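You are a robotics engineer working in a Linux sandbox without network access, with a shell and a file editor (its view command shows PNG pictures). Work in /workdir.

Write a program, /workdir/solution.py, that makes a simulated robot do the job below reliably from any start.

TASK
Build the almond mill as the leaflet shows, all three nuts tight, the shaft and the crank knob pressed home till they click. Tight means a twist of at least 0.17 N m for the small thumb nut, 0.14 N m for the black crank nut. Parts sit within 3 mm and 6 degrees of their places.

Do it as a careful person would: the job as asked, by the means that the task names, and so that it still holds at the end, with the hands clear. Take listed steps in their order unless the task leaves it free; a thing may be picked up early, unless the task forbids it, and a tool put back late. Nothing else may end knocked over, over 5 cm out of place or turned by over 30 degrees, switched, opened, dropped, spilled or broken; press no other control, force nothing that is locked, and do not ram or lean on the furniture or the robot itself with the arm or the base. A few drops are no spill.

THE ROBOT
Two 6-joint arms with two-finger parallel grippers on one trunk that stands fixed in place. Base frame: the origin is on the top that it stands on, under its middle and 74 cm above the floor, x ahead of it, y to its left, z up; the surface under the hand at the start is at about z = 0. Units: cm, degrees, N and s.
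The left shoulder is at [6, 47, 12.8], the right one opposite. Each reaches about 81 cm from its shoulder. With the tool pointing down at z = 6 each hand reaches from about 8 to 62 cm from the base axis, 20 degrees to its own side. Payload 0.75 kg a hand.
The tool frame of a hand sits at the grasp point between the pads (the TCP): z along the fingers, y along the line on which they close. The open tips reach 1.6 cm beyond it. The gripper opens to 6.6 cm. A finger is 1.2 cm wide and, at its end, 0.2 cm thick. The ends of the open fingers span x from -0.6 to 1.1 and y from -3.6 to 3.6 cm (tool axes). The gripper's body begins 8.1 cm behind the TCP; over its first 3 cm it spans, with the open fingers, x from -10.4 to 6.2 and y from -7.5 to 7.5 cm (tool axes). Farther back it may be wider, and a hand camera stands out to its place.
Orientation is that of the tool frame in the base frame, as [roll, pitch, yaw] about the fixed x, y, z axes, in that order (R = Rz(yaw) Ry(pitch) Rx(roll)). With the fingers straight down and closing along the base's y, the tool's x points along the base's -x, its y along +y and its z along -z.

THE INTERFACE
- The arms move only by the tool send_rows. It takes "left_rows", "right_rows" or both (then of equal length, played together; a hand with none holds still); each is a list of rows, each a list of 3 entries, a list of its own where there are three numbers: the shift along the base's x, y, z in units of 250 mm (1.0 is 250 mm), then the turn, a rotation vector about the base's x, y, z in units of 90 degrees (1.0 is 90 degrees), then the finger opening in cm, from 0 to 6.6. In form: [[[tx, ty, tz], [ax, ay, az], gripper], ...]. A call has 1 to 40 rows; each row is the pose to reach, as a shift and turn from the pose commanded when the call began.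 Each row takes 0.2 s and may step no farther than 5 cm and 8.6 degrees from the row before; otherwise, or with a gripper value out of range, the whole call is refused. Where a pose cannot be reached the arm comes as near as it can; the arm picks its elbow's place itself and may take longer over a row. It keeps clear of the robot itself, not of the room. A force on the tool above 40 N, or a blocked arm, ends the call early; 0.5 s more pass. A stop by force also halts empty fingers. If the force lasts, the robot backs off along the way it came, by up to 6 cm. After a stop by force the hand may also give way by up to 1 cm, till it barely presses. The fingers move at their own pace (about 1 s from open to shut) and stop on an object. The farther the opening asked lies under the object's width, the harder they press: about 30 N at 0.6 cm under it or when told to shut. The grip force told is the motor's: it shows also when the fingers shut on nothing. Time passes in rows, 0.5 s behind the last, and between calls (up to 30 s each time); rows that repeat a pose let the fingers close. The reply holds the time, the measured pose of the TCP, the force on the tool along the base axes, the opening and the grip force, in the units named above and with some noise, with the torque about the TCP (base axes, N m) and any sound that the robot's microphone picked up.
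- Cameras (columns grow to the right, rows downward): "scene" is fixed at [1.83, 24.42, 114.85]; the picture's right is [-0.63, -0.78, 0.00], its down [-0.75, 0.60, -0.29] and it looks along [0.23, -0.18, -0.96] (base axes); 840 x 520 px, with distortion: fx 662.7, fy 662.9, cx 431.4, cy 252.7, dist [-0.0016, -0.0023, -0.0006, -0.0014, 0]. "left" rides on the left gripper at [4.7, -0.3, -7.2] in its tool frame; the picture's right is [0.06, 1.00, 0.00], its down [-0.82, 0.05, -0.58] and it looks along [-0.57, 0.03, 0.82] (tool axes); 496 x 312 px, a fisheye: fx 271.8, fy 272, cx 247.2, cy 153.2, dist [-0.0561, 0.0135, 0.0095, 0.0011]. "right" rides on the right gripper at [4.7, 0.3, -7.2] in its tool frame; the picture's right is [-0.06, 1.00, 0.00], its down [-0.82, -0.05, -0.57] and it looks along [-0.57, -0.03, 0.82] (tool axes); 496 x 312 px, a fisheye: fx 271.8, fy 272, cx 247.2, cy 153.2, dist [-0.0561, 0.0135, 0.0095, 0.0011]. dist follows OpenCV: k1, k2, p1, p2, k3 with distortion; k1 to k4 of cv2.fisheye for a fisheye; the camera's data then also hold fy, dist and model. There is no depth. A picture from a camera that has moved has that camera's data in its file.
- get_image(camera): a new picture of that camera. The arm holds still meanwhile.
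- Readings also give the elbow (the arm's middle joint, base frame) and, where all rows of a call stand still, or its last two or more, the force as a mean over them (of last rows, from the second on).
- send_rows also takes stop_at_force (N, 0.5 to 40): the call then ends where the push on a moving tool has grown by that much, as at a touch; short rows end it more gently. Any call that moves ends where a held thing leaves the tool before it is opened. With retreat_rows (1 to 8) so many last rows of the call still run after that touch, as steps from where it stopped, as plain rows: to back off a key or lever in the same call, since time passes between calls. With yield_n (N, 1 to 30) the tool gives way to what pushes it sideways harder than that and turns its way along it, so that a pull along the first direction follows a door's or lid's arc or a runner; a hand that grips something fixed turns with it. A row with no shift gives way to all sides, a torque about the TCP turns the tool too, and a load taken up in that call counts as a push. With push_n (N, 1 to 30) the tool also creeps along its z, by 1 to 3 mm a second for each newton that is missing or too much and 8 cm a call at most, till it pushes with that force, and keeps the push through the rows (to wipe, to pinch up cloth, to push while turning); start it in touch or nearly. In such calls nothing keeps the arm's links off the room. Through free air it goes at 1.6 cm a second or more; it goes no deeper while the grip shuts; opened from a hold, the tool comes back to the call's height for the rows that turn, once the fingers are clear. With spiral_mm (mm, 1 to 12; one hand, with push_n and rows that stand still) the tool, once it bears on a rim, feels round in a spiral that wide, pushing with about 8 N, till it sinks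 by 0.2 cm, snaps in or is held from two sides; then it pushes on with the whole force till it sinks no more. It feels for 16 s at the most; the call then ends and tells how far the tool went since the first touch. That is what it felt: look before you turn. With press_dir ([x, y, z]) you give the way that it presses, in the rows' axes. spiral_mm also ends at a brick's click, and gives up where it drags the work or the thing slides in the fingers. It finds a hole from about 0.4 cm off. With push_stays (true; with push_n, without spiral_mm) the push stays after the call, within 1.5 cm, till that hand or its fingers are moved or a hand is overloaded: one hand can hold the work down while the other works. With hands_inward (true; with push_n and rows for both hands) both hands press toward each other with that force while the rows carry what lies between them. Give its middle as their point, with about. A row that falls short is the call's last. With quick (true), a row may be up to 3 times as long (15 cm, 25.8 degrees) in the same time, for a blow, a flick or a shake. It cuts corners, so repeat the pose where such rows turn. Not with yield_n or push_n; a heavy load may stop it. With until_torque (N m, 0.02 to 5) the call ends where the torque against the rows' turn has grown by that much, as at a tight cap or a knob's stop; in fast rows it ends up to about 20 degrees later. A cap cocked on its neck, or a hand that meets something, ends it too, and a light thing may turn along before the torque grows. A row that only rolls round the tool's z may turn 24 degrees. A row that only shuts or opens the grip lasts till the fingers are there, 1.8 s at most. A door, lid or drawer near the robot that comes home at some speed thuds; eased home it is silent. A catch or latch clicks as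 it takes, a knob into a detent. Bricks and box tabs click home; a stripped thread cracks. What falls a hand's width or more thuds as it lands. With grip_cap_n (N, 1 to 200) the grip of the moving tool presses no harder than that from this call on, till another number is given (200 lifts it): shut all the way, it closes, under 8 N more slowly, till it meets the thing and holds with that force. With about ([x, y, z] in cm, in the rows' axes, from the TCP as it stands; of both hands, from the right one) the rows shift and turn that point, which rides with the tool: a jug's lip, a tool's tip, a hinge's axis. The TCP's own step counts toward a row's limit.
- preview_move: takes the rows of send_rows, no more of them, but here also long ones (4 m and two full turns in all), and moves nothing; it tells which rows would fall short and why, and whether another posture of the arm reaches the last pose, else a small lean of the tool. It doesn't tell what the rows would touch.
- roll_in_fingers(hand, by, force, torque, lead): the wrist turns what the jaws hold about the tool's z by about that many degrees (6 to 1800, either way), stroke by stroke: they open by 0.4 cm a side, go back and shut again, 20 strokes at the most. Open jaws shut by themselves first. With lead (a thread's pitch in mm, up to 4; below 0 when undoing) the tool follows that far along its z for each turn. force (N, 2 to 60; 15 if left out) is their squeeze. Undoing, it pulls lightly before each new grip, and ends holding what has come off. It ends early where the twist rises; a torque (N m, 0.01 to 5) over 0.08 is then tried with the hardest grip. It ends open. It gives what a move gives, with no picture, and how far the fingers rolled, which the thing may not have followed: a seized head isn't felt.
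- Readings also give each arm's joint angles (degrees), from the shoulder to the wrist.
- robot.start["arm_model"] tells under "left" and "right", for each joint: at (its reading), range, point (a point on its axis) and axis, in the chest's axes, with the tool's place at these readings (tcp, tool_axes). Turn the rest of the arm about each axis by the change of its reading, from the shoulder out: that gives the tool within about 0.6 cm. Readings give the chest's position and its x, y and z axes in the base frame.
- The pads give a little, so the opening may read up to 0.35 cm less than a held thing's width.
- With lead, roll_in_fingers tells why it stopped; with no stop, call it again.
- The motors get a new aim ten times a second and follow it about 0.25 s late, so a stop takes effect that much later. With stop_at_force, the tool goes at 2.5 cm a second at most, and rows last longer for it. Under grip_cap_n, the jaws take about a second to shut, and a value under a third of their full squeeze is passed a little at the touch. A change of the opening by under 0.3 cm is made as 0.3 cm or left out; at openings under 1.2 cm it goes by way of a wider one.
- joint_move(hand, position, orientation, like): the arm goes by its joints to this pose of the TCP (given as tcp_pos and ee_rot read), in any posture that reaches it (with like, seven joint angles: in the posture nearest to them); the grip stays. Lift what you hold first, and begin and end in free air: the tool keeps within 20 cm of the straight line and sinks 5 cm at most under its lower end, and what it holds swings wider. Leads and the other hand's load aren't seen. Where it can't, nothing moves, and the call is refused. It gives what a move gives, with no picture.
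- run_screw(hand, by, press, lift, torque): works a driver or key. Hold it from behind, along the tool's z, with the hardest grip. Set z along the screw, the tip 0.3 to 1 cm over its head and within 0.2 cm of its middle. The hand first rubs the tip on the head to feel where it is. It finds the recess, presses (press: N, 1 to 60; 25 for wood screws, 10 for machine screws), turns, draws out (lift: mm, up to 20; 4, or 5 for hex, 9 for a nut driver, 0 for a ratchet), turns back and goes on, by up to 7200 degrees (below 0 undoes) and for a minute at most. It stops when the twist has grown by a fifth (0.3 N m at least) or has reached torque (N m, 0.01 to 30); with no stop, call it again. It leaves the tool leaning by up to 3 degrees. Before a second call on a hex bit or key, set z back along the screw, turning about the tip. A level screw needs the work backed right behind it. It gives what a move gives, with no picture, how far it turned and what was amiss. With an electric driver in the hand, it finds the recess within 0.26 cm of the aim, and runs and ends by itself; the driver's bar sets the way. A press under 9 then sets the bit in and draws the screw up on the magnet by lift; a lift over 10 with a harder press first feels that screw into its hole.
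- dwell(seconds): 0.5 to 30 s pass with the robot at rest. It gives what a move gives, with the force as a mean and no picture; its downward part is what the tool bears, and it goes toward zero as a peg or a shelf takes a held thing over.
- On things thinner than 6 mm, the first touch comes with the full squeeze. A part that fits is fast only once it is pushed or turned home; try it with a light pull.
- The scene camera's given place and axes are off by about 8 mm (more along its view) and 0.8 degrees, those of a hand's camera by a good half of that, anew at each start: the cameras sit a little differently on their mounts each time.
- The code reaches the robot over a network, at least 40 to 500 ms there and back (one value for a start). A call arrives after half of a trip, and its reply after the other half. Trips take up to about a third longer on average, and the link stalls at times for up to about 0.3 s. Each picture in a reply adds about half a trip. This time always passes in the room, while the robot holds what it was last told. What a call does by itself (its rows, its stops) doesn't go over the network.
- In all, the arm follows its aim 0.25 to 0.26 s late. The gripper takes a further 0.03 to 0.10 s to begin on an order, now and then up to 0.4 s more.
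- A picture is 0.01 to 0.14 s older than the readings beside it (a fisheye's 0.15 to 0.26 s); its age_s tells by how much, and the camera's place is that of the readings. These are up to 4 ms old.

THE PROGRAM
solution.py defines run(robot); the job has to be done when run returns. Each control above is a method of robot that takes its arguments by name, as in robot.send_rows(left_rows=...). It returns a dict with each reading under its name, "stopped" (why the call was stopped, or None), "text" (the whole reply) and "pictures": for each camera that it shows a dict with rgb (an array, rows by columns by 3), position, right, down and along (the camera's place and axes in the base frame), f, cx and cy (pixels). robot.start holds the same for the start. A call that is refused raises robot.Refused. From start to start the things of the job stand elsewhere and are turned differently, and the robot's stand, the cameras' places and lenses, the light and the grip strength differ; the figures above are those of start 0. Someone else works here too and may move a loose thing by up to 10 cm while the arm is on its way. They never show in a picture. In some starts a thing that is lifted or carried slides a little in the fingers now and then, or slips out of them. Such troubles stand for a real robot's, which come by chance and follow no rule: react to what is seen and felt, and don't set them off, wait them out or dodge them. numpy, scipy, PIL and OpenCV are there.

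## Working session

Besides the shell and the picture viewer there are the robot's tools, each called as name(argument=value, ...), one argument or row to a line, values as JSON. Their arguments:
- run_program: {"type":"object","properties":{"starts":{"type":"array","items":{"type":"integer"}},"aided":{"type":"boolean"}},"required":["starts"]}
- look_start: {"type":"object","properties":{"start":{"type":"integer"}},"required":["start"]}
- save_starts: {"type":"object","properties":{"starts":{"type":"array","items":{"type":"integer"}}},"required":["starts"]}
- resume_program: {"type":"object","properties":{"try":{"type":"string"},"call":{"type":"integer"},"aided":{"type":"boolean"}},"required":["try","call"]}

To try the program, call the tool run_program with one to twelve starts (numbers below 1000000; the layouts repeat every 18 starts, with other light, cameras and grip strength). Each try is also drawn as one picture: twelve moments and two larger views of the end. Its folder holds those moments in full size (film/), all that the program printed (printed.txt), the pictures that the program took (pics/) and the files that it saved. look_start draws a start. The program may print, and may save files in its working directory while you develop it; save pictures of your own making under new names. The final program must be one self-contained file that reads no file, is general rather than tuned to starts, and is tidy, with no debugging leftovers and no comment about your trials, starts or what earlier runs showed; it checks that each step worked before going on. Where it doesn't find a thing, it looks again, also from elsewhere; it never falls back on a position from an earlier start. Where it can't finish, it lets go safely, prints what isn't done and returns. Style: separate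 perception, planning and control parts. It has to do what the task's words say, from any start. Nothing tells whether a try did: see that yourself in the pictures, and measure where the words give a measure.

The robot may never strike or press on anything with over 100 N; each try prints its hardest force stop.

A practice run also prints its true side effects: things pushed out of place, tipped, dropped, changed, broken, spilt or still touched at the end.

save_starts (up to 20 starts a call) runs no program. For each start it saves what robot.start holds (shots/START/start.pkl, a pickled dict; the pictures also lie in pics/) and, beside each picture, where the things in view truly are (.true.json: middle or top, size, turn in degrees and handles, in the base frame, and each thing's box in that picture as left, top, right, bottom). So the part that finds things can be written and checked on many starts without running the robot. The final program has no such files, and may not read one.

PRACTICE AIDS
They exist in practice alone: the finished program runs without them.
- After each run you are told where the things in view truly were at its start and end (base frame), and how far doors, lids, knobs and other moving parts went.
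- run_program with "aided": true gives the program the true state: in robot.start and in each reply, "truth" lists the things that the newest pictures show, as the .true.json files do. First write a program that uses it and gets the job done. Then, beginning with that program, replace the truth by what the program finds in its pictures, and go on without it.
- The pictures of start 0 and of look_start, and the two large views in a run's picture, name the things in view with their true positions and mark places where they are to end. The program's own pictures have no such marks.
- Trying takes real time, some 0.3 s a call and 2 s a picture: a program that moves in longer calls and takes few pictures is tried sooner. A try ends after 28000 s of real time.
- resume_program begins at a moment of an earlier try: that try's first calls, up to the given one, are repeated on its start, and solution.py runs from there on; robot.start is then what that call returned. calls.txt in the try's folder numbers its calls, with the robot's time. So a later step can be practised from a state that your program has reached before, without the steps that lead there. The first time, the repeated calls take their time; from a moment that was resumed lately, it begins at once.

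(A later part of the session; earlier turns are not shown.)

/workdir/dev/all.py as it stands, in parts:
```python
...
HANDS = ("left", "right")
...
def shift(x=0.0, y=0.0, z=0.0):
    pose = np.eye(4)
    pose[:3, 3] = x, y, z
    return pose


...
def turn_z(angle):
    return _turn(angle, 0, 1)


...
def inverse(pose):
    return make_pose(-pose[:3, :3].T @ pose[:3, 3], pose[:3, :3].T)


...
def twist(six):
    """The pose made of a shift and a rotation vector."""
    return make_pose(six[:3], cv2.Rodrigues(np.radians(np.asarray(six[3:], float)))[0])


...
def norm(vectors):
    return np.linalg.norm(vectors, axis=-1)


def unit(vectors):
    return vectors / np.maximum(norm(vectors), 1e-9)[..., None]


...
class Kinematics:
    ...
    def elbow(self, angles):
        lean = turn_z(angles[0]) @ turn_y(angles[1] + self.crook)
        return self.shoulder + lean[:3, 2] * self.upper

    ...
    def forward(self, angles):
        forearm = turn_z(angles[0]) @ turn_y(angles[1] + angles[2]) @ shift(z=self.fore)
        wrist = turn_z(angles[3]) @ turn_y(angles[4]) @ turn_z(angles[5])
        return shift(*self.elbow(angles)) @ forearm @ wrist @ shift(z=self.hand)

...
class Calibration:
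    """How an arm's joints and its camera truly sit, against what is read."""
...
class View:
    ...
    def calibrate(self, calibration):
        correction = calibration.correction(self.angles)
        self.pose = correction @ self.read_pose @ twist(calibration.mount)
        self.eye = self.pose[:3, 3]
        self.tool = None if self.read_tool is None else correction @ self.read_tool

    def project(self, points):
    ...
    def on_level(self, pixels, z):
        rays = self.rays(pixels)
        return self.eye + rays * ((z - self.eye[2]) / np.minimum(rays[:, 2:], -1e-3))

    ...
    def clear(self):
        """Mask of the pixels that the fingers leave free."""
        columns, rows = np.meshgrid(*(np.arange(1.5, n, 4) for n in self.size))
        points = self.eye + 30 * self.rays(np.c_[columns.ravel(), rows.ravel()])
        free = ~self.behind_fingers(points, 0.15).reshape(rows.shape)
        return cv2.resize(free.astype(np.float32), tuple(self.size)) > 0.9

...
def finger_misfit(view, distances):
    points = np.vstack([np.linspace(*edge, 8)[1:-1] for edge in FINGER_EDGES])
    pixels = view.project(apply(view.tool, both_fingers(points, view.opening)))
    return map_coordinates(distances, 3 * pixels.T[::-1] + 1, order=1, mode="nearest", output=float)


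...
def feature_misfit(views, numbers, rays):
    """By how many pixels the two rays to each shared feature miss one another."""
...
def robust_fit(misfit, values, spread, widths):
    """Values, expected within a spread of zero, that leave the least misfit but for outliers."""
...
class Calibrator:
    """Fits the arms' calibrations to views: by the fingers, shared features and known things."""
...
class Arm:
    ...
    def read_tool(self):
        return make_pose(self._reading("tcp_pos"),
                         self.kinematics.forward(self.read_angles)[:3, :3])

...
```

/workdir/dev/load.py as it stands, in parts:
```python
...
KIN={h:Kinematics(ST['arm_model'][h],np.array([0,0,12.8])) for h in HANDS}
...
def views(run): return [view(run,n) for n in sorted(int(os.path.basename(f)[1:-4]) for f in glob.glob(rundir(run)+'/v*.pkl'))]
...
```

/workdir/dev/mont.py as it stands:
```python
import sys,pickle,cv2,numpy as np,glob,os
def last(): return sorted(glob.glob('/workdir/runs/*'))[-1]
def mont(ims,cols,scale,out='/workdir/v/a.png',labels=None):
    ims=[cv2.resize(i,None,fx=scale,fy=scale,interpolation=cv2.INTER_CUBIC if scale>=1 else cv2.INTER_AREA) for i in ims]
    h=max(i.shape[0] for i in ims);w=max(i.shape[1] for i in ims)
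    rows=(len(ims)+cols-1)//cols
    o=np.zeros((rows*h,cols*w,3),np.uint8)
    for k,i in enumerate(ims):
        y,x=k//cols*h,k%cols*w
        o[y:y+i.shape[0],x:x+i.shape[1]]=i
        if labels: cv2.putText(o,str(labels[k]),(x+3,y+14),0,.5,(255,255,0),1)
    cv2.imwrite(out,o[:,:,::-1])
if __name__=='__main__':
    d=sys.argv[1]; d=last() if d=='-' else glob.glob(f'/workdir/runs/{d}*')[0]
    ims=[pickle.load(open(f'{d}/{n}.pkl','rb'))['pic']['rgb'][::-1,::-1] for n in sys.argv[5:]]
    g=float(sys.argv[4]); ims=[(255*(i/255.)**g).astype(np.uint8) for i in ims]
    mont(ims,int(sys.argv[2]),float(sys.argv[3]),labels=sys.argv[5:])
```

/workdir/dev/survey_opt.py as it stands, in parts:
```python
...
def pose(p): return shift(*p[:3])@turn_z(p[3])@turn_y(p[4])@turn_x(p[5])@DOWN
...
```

```bash
cd /workdir/dev; cat > t.py <<'E'
from load import *
K=KIN['left']
for s,tags in ((0,('pitch_plain','pitch_wig','pitch_joint')),(20,('pitch_joint',)),(1,('twist_plain','roll_wig'))):
    R=pickle.load(open(f'/workdir/runs/025_start{s}/servo.pkl','rb'))
    for tag in tags:
        r=R[tag];q=np.array([x['q'] for x in r]);o=np.array([x['order'] for x in r]);print(s,tag,'lag0',o[0]-q[0])
        for j in range(6): print('   j',j,' '.join('%3d'%round(10*x) for x in q[:,j]-q[0,j]))
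        p=np.array([x['p'] for x in r]);p=(p-p[0])@turn_z(q[0,0])[:3,:3]
        for j in range(3): print('   ','rtz'[j],' ',' '.join('%3d'%round(100*x) for x in p[:,j]))
E
python3 t.py; grep -a 'join' ../runs/025_start0/log.txt | head -9 | cut -c1-420
```

```text
0 pitch_plain lag0 [ 0.36 -1.59 -0.3  -0.   -0.03  0.08]
   j 0   0   1   1   1   1   1   1   1   2   2   2   2   2   2   2   2   2   2   2   2   2
   j 1   0   0   0  -1  -1  -1  -2  -3  -3  -3  -4  -4  -4  -4  -4  -4  -4  -5  -5  -5  -5
   j 2   0   0   0   0   0   1   2   2   3   3   3   3   3   3   3   3   3   3   3   3   3
   j 3   0   0   0   0   0   0   0   0   0   1   1   1   1   1   1   1   1   1   1   1   1
   j 4   0   0   0   0   0   0   0   0   0   5   5   5   5   5   5   4   4   4   3   3   3
   j 5   0   0   0   0   0   0   0   0   1   1   1   1   1   1   1   1   1   1   1   2   2
    r     0  -1  -3  -4  -4  -5  -9 -11 -20 -34 -34 -34 -34 -34 -34 -31 -31 -31 -28 -26 -26
    t     0   1   1   2   3   3   4   3   8  15  15  16  16  16  19  17  17  18  18  14  15
    z     0   1   2   3   6   6   4   6   4   5   7   8   9  10  11  13  14  15  16  16  17
0 pitch_wig lag0 [ 0.16 -1.09 -0.6  -0.1  -0.33 -0.12]
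   j 0   0   1   1   1   1   1   1   1   1   1   1   1   1   1   1   2   2   2   2   2   2
   j 1   0   0   0   0   0   0  -1  -1  -1  -1  -1  -1  -1  -1  -1  -1  -1  -1  -1  -1  -1
   j 2   0   0   0   0   0   0   0   0   0   0   0   0  -1  -1  -1  -1  -1  -1  -1  -1  -1
   j 3   0  -2  -2  -1  -1  -2  -2  -2  -2  -2  -2  -2  -2  -2  -1  -2  -1  -1  -1  -1  -1
   j 4   0  -2   0  -3  -2  -1   1   2   2   2   4   4   3   3   0   0   0   0   0   0  -3
   j 5   0   3   3   2   6   6   3   7   7   4   8   6   3   4   5   6   6   2   7   2   3
    r     0   4  -2   6   4   1  -4  -9 -10 -10 -15 -14 -11 -12   0  -2  -1  -1  -1  -2   7
    t     0  -3  -2   0   0  -1   0   0   1   1   1   3   4   4   6   4   5   5   5   6   7
    z     0   2   3   4   4   6   7   8   9   9  10  11  13  14  13  13  13  14  15  16  17
0 pitch_joint lag0 [-0.04 -0.99 -0.5  -0.   -0.03 -0.42]
   j 0   0   0   0   0   0   0   0   0   0   0   0   0   0   0   0   0   0   0  -1   0   0
   j 1   0   0   0   0  -1  -1  -1  -1  -1  -1  -1  -1  -1  -1  -1  -1  -1  -1  -1  -1  -1
   j 2   0   0   0   0   0   0   0   0   0   0   0   0   0   0   0   0   0   0   0   0   0
   j 3   0   0   0   0   0   0   0   1   1   1   1   1   1   1   1   1   1   1   0   0   0
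   j 4   0   0   0   0   0   0   5   6   6   6   6   6   6   6   5   5   5   5  -1  -1  -1
   j 5   0   0   0   0   0   0  -4  -4  -4  -4  -4  -4  -4  -4  -4  -4  -4  -4  -5  -5  -5
    r     0   0   0  -1  -1  -1 -19 -20 -19 -19 -19 -20 -20 -20 -20 -19 -19 -18   5   4   3
    t     0   0   0  -1   0   0   3   3   3   3   3   3   3   3   3   3   3   3   1   2   1
    z     0   0  -1  -1  -1  -1   1   2   3   4   4   3   3   3   3   4   4   5   2   1   1
20 pitch_joint lag0 [-0.1  -0.85 -0.33 -0.    0.05 -0.52]
   j 0   0   0   0   0   0   0   0   0   0   0   0   0   0   0   0   0   0   0   0   0   0
   j 1   0   0   0   0   0   0   0   0   0   0   0   0   0   0   0   0   0   0   0   0   0
   j 2   0   0   0   0   1   1   1   1   1   1   1   1   1   1   1   2   2   2   1   1   1
   j 3   0   0   0   0   0   0   1   0   0   0   0   0   0   0   0   0   0   0   0   0   0
   j 4   0   0   0   0   0   0   5   5   5   5   5   5   5   5   5   5   5   5   4   5  -1
   j 5   0   0  -1  -1  -1  -1  -4  -4  -4  -4  -4  -4  -4  -4  -4  -4  -4  -4  -4  -4  -4
    r     0  -1  -1  -2  -3  -3 -21 -21 -21 -21 -22 -22 -22 -22 -22 -22 -22 -22 -22 -21  -1
    t     0   0  -1  -1  -2  -1   4   1   1   1   1   1   1   1   1   1   1   1   1   0   1
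    z     0  -1  -1  -1  -2  -3   0   0   0   0  -1  -1  -1  -2  -2  -2  -2  -2  -2  -2  -5
1 twist_plain lag0 [ 0.36 -0.52 -0.76  0.06 -0.15  0.38]
   j 0   0   0   0   0   0   1   1   1   1   1   1   1   1   1   1   1   1   1   1   1   2
   j 1   0   0   0   0   0   0   0   0   0   0   0   0   0   0   0   0   1   1   1   1   1
   j 2   0   0   0   0   0  -1  -1  -1  -1  -1  -1  -1  -1  -1  -1  -1  -1  -1  -1  -1  -1
   j 3   0   0   0   0   0   0   1   1   1   1   1   1   1   1   1   1   1   1   1  -1  -1
   j 4   0   0   0   0   0   0   0  -1  -1  -1  -1  -1  -1  -1  -2  -2  -2  -2  -2   0  -1
   j 5   0   2   2   2   7   7   7   7   7  12  12  12  12  12  12  12  10  10  10  10   5
    r     0   1   1   2   4   4   5   5   5   7   7   7   8   8  10  10  11  11  11   7   9
    t     0   1   1   2   3   3   4   5   5   6   7   7   9  10  11  11  12  12  13   6   7
    z     0   0   1   1   1   3   4   4   4   4   4   4   4   4   4   4   4   4   4   4   4
1 roll_wig lag0 [ 0.16 -0.62 -0.66  0.16 -0.05 -0.12]
   j 0   0   0   0   0   0   0   0   0   0   0   0   0   0   0   1   1   1   1   1   1   1
   j 1   0   0   0   0   0   0   0   0   1   1   1   1   1   1   1   1   1   1   1   1   1
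   j 2   0   0  -1  -1  -1  -1  -1  -1  -1  -2  -2  -2  -2  -2  -2  -2  -2  -2  -2  -2  -2
   j 3   0   0   4   4   3   3   4   5   5   6   7   6   6   5   4   4   2   3   2   2   2
   j 4   0  -1   1   1   2   2   2  -2   1   1   0   1   0   1   2   0   0   2  -2   3   2
   j 5   0   4   2   3   2   3   2   4   1   4   5   4   1   4   2   4   3   3   2   1   1
    r     0   6  -3  -1  -4  -4  -4  13   4   5  10   8  13   9   1  10  11   4  16   1   5
    t     0   2  15  17  15  16  18  20  22  25  30  27  29  26  22  19  14  18  14  15  16
    z     0   0   0   0   1   1   2   3   0   0   1   1   1   1   1   0  -1  -1   1  -1  -1
[2]    . join l 0 {'position': [34.11855057353202, 16.172599759147605, 21.161767422262166], 'orientation': [-179.9176175225527, 1.7164361340505572, 135.08125058959183], 'like': [48.0, 11.9, 0.0, 80.4, 0.0, 88.0, 2.9]} t 3.8 [34.03, 15.93, 19.87] F [5.7, -6.8, 0.6] Tz 0.09 w 6.59 0.1
[43]    . join l 0 {'position': [34.10446267914123, 16.18804962039268, 21.161151104030544], 'orientation': [-179.92046735485744, 1.6565037931132427, 135.08116586988268], 'like': [47.6, 11.1, 0.0, 80.7, 0.0, 88.0, 2.3]} t 54.2 [34.07, 16.21, 20.21] F [2.4, -2.0, 1.2] Tz -0.08 w 6.59 0.1
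[44]    . join l 0 {'position': [34.0903743578375, 16.203499950283078, 21.16055668150314], 'orientation': [-179.9233170138629, 1.5965714480381537, 135.08108413481924], 'like': [47.6, 11.1, 0.0, 80.7, 0.0, 88.0, 2.3]} t 55.2 [34.07, 16.21, 20.2] F [1.8, -2.1, 0.5] Tz -0.07 w 6.59 0.1
[45]    . join l 0 {'position': [34.07628562507038, 16.218950731875626, 21.15998415533181], 'orientation': [-179.92616650582016, 1.5366390989737586, 135.081005383957], 'like': [47.6, 11.1, 0.0, 80.7, 0.0, 88.0, 2.3]} t 56.1 [34.06, 16.21, 20.2] F [3.8, -3.0, 0.9] Tz -0.07 w 6.59 0.1
[46]    . join l 0 {'position': [34.06219649628992, 16.234401948226644, 21.15943352614439], 'orientation': [-179.92901583697886, 1.4767067460685512, 135.08092961686768], 'like': [47.6, 11.1, 0.0, 80.7, 0.0, 88.0, 2.3]} t 57.1 [34.06, 16.22, 20.2] F [3.0, -3.6, 1.3] Tz -0.05 w 6.59 0.0
[47]    . join l 0 {'position': [34.04810698694656, 16.24985358239198, 21.158904794544725], 'orientation': [-179.9318650135872, 1.416774389470936, 135.0808568331394], 'like': [47.6, 11.0, 0.0, 80.7, 0.0, 88.0, 2.3]} t 58.0 [34.06, 16.22, 20.2] F [3.5, -2.8, 0.9] Tz -0.07 w 6.59 0.1
[48]    . join l 0 {'position': [34.03401711249118, 16.26530561742702, 21.15839796111262], 'orientation': [-179.93471404189202, 1.356842029329305, 135.08078703237666], 'like': [47.6, 11.0, 0.0, 80.7, 0.0, 88.0, 2.3]} t 58.9 [33.96, 16.37, 20.22] F [-1.8, 2.3, -3.2] Tz -0.11 w 6.59 0.1
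[49]    . join l 0 {'position': [34.019926888375046, 16.28075803638672, 21.157913026403886], 'orientation': [-179.9375629281389, 1.2969096657920376, 135.0807202142003], 'like': [47.6, 11.0, 0.0, 80.7, 0.0, 88.5, 2.7]} t 59.8 [33.96, 16.38, 20.23] F [-2.0, 2.6, -2.0] Tz -0.05 w 6.59 0.0
[50]    . join l 0 {'position': [34.00583633004983, 16.2962108223256, 21.157449990950315], 'orientation': [-179.94041167857216, 1.2369772990074621, 135.0806563782475], 'like': [47.6, 11.0, 0.0, 80.7, -0.1, 88.6, 2.7]} t 60.8 [33.96, 16.37, 20.24] F [-0.6, 2.5, -1.6] Tz -0.04 w 6.59 0.1
```

```bash
cd /workdir/dev
cat > t.py <<'E'
from load import *
for s in (3,19):
    V=views(f'025_start{s}')
    for j in range(6):
        a,b=V[2*j],V[2*j+1];ga,gb=(cv2.cvtColor(v.rgb,cv2.COLOR_RGB2GRAY) for v in (a,b))
        m=cv2.erode(a.clear.astype(np.uint8),np.ones((31,31),np.uint8))
        p=cv2.goodFeaturesToTrack(ga,80,.02,8,mask=m);q,ok,_=cv2.calcOpticalFlowPyrLK(ga,gb,p,None,winSize=(15,15));p=p[ok[:,0]>0,0];q=q[ok[:,0]>0,0]
        P=a.on_level(p,2.);k=norm(P-a.eye)<45;P=P[k];q=q[k];T=b.pose.copy()
        def f(x):
            b.pose=T@twist([0,0,0,*x]);return (b.project(P)-q).ravel()
        r=least_squares(f,np.zeros(3),loss='cauchy',f_scale=.2)
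        print(s,j,'dq',b.angles-a.angles,'unexplained rot',r.x,len(P),'%.2f'%np.median(np.abs(r.fun)))
E
python3 t.py
```

```text
3 0 dq [-0.6 -0.1  0.1  0.   0.  -0.1] unexplained rot [-0.02 -0.04  0.01] 44 0.15
3 1 dq [ 0.1 -0.9  0.   0.   0.3 -0.2] unexplained rot [0.03 0.01 0.03] 40 0.11
3 2 dq [ 0.   0.1 -0.7  0.   0.  -0.3] unexplained rot [ 0.01  0.01 -0.01] 36 0.16
3 3 dq [ 0.   0.   0.  -0.1  0.3 -0.3] unexplained rot [ 0.01 -0.02 -0.02] 40 0.14
3 4 dq [ 0.   0.   0.1 -0.2  0.3 -0.1] unexplained rot [ 0.02 -0.03  0.02] 37 0.24
3 5 dq [ 0.   0.1  0.1  0.1  0.1 -0.6] unexplained rot [ 0.08 -0.01 -0.01] 36 0.14
19 0 dq [-0.6  0.   0.   0.  -0.4  0. ] unexplained rot [-0.06 -0.06 -0.  ] 39 0.14
19 1 dq [ 0.1 -1.2  0.  -0.1  0.2  0.1] unexplained rot [-0.07  0.09  0.03] 46 0.22
19 2 dq [ 0.   0.1 -0.3  0.1  0.  -0.1] unexplained rot [0.04 0.04 0.02] 41 0.10
19 3 dq [ 0.   0.   0.  -0.4  0.2  0.1] unexplained rot [-0.01 -0.04  0.02] 39 0.20
19 4 dq [ 0.   0.  -0.1 -0.2 -0.7  0.2] unexplained rot [-0.05 -0.08 -0.04] 36 0.11
19 5 dq [ 0.   0.   0.   0.  -0.2 -0.9] unexplained rot [ 0.   -0.06  0.03] 38 0.20
```

```bash
cd /workdir/dev; cat > calx.py <<'E'
from load import *
run=sys.argv[1]
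V=[v for v in views(run) if v.hand and (v.n<=45 or '023' in run)]
cal={h:Calibration(KIN[h]) for h in HANDS};by={h:[v for v in V if v.hand==h] for h in HANDS}
for v in V: v.calibrate(cal[v.hand])
C=Calibrator(cal,by);print(run,len(C.features[0]),C.values)
def model(x):
    for h,p in zip(HANDS,x.reshape(2,-1)):
        K=KIN[h]
        for v in by[h]:
            q=v.angles;s=np.sin(np.radians([q[1]+K.crook,q[1]+q[2]]));hz=v.read_tool[:3,2]@turn_z(q[0])[:3,0]
            j=p[:6]+[0,p[17]*(s[0]+s[1]-1.4),p[18]*(s[1]-.9+.3*hz),0,p[19]*hz,0]+p[23:29]*(q-[-45*np.sign(K.shoulder[1]),10,80,0,80,0])/100
            T=K.forward(q+j);el=K.elbow(q+j);w=T[:3,3]-T[:3,2]*K.hand
            T[:3,3]+=p[20]*unit(el-K.shoulder)+p[21]*unit(w-el)+p[22]*T[:3,2]
            B=shift(*K.shoulder)@twist([*p[12:17],0])@shift(*-K.shoulder);c=B@T@inverse(K.forward(q))
            tl=v.read_tool@twist([p[29],p[30],0,p[31],p[32],0])@inverse(v.read_tool)
            v.pose=c@tl@v.read_pose@twist(p[6:12]);v.eye=v.pose[:3,3];v.tool=c@tl@v.read_tool
    f=np.concatenate([finger_misfit(by[h][0],C.distances[h]) for h in HANDS])
    return np.r_[np.tile(f/3,40),feature_misfit(C.views,*C.features)]
x0=np.c_[C.values.reshape(2,12),np.zeros((2,21))].ravel();n=len(C.features[0])
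G=dict(none=[],base=range(12,17),flex=range(17,20),links=range(20,23),gain=range(23,29),tool=range(29,33),all=range(12,33))
for g,idx in G.items():
    sp=np.r_[C.SPREAD[:12],np.full(21,1e-4)];sp[list(idx)]=1
    x=robust_fit(model,x0,np.tile(sp,2),(2,1,.5,.5));e=model(x)
    print('%6s med %.3f cost %.3f fing %.2f'%(g,np.median(np.abs(e[-n:])),np.log1p((e[-n:]/.5)**2).mean(),3*e[:-n].std()),*(x.reshape(2,-1)[:,list(idx)] if g!='all' else []))
E
python3 calx.py 024_start1 & python3 calx.py 024_start2 > s2.txt; wait; cat s2.txt; python3 calx.py 023_start20 & python3 calx.py 023_start25 > s2.txt; wait; cat s2.txt
```

```text
024_start1 1276 [ 1.08  0.34  0.15  0.6   0.76  0.04  0.35 -0.11 -0.71 -0.73  0.1  -0.33  0.67  0.3  -0.37  1.59 -3.14 -2.43 -0.45  0.27 -0.67  0.08 -0.35 -0.22]
  none med 0.218 cost 1.138 fing 0.16 [] []
  base med 0.213 cost 1.132 fing 0.16 [ 0.36  0.09  0.13 -0.18  0.08] [-0.36 -0.09 -0.13 -0.04 -0.08]
  flex med 0.204 cost 1.130 fing 0.16 [-0.1  -0.47  0.17] [0.2  0.18 0.11]
 links med 0.210 cost 1.130 fing 0.15 [ 0.04 -0.02 -0.05] [-0.21  0.09  0.01]
  gain med 0.201 cost 1.119 fing 0.15 [ 0.12 -0.07 -0.06 -0.11  0.12  0.06] [ 0.37  0.18  0.09  0.05 -0.67 -0.05]
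  tool med 0.207 cost 1.127 fing 0.14 [-0.05  0.02  0.1  -0.2 ] [ 0.07 -0.1  -0.13 -0.09]
   all med 0.179 cost 1.096 fing 0.14
024_start2 1556 [ 1.04 -0.11 -0.16 -1.77  2.   -0.97  0.3  -0.03 -0.62 -0.4  -0.16  0.26  1.6   0.09  0.12 -3.46 -1.32  1.49  0.18 -0.1  -0.66 -0.42  0.29  0.13]
  none med 0.235 cost 0.993 fing 0.27 [] []
  base med 0.220 cost 0.973 fing 0.28 [ 0.59 -0.18  0.1   0.08  0.35] [-0.59  0.18 -0.1  -0.24 -0.35]
  flex med 0.210 cost 0.978 fing 0.27 [ 0.14  0.45 -0.35] [-0.39 -0.12  0.27]
 links med 0.207 cost 0.977 fing 0.28 [0.19 0.09 0.15] [ 0.2   0.05 -0.08]
  gain med 0.198 cost 0.962 fing 0.27 [0.21 0.83 0.69 0.15 0.27 0.04] [ 0.44 -0.16 -0.02 -0.14  0.26  0.08]
  tool med 0.197 cost 0.939 fing 0.26 [-0.12  0.07  0.24  0.17] [-0.12  0.05 -0.17 -0.06]
   all med 0.173 cost 0.913 fing 0.26
023_start20 2556 [ 1.08  0.02 -0.56 -1.84  2.28 -1.01 -0.09 -0.3   0.87 -0.4   0.01  0.37  1.61  0.03  0.16 -3.54 -1.3   1.61 -0.06  0.39  0.94 -0.49  0.25  0.06]
  none med 0.214 cost 0.719 fing 0.22 [] []
  base med 0.204 cost 0.712 fing 0.21 [ 0.57 -0.15  0.03  0.09  0.21] [-0.57  0.15 -0.03 -0.14 -0.21]
  flex med 0.202 cost 0.702 fing 0.21 [ 0.08 -1.08  0.23] [-0.24  0.39 -0.15]
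 links med 0.203 cost 0.710 fing 0.21 [0.16 0.08 0.13] [ 0.03 -0.1  -0.05]
  gain med 0.183 cost 0.686 fing 0.19 [-0.2   0.43  0.08 -0.27  0.16  0.16] [-0.13 -0.56  0.21 -0.11 -0.92  0.13]
  tool med 0.183 cost 0.688 fing 0.18 [-0.11  0.01  0.18  0.11] [-0.08  0.04 -0.18  0.07]
   all med 0.166 cost 0.669 fing 0.18
023_start25 4006 [-1.98  0.06 -0.15  4.93 -0.44 -2.8  -0.11 -0.38  0.22 -0.02  0.23  0.3   0.68 -0.24  0.49 -2.1  -0.4  -0.36  0.56  0.38 -0.67 -0.51  0.09  0.4 ]
  none med 0.184 cost 0.631 fing 0.28 [] []
  base med 0.169 cost 0.604 fing 0.28 [-0.24 -0.37 -0.01  0.3   0.02] [ 0.24  0.37  0.01 -0.28 -0.02]
  flex med 0.167 cost 0.606 fing 0.28 [ 0.13 -0.28  0.03] [-0.4   0.09 -0.32]
 links med 0.166 cost 0.602 fing 0.28 [0.1  0.11 0.12] [0.24 0.17 0.03]
  gain med 0.159 cost 0.594 fing 0.27 [ 0.08  0.65  0.28 -0.22  0.24  0.11] [ 0.2   0.07  0.52 -0.01  0.42  0.05]
  tool med 0.162 cost 0.591 fing 0.20 [-0.09 -0.02  0.27 -0.03] [-0.12  0.08 -0.19  0.19]
   all med 0.135 cost 0.562 fing 0.21
```

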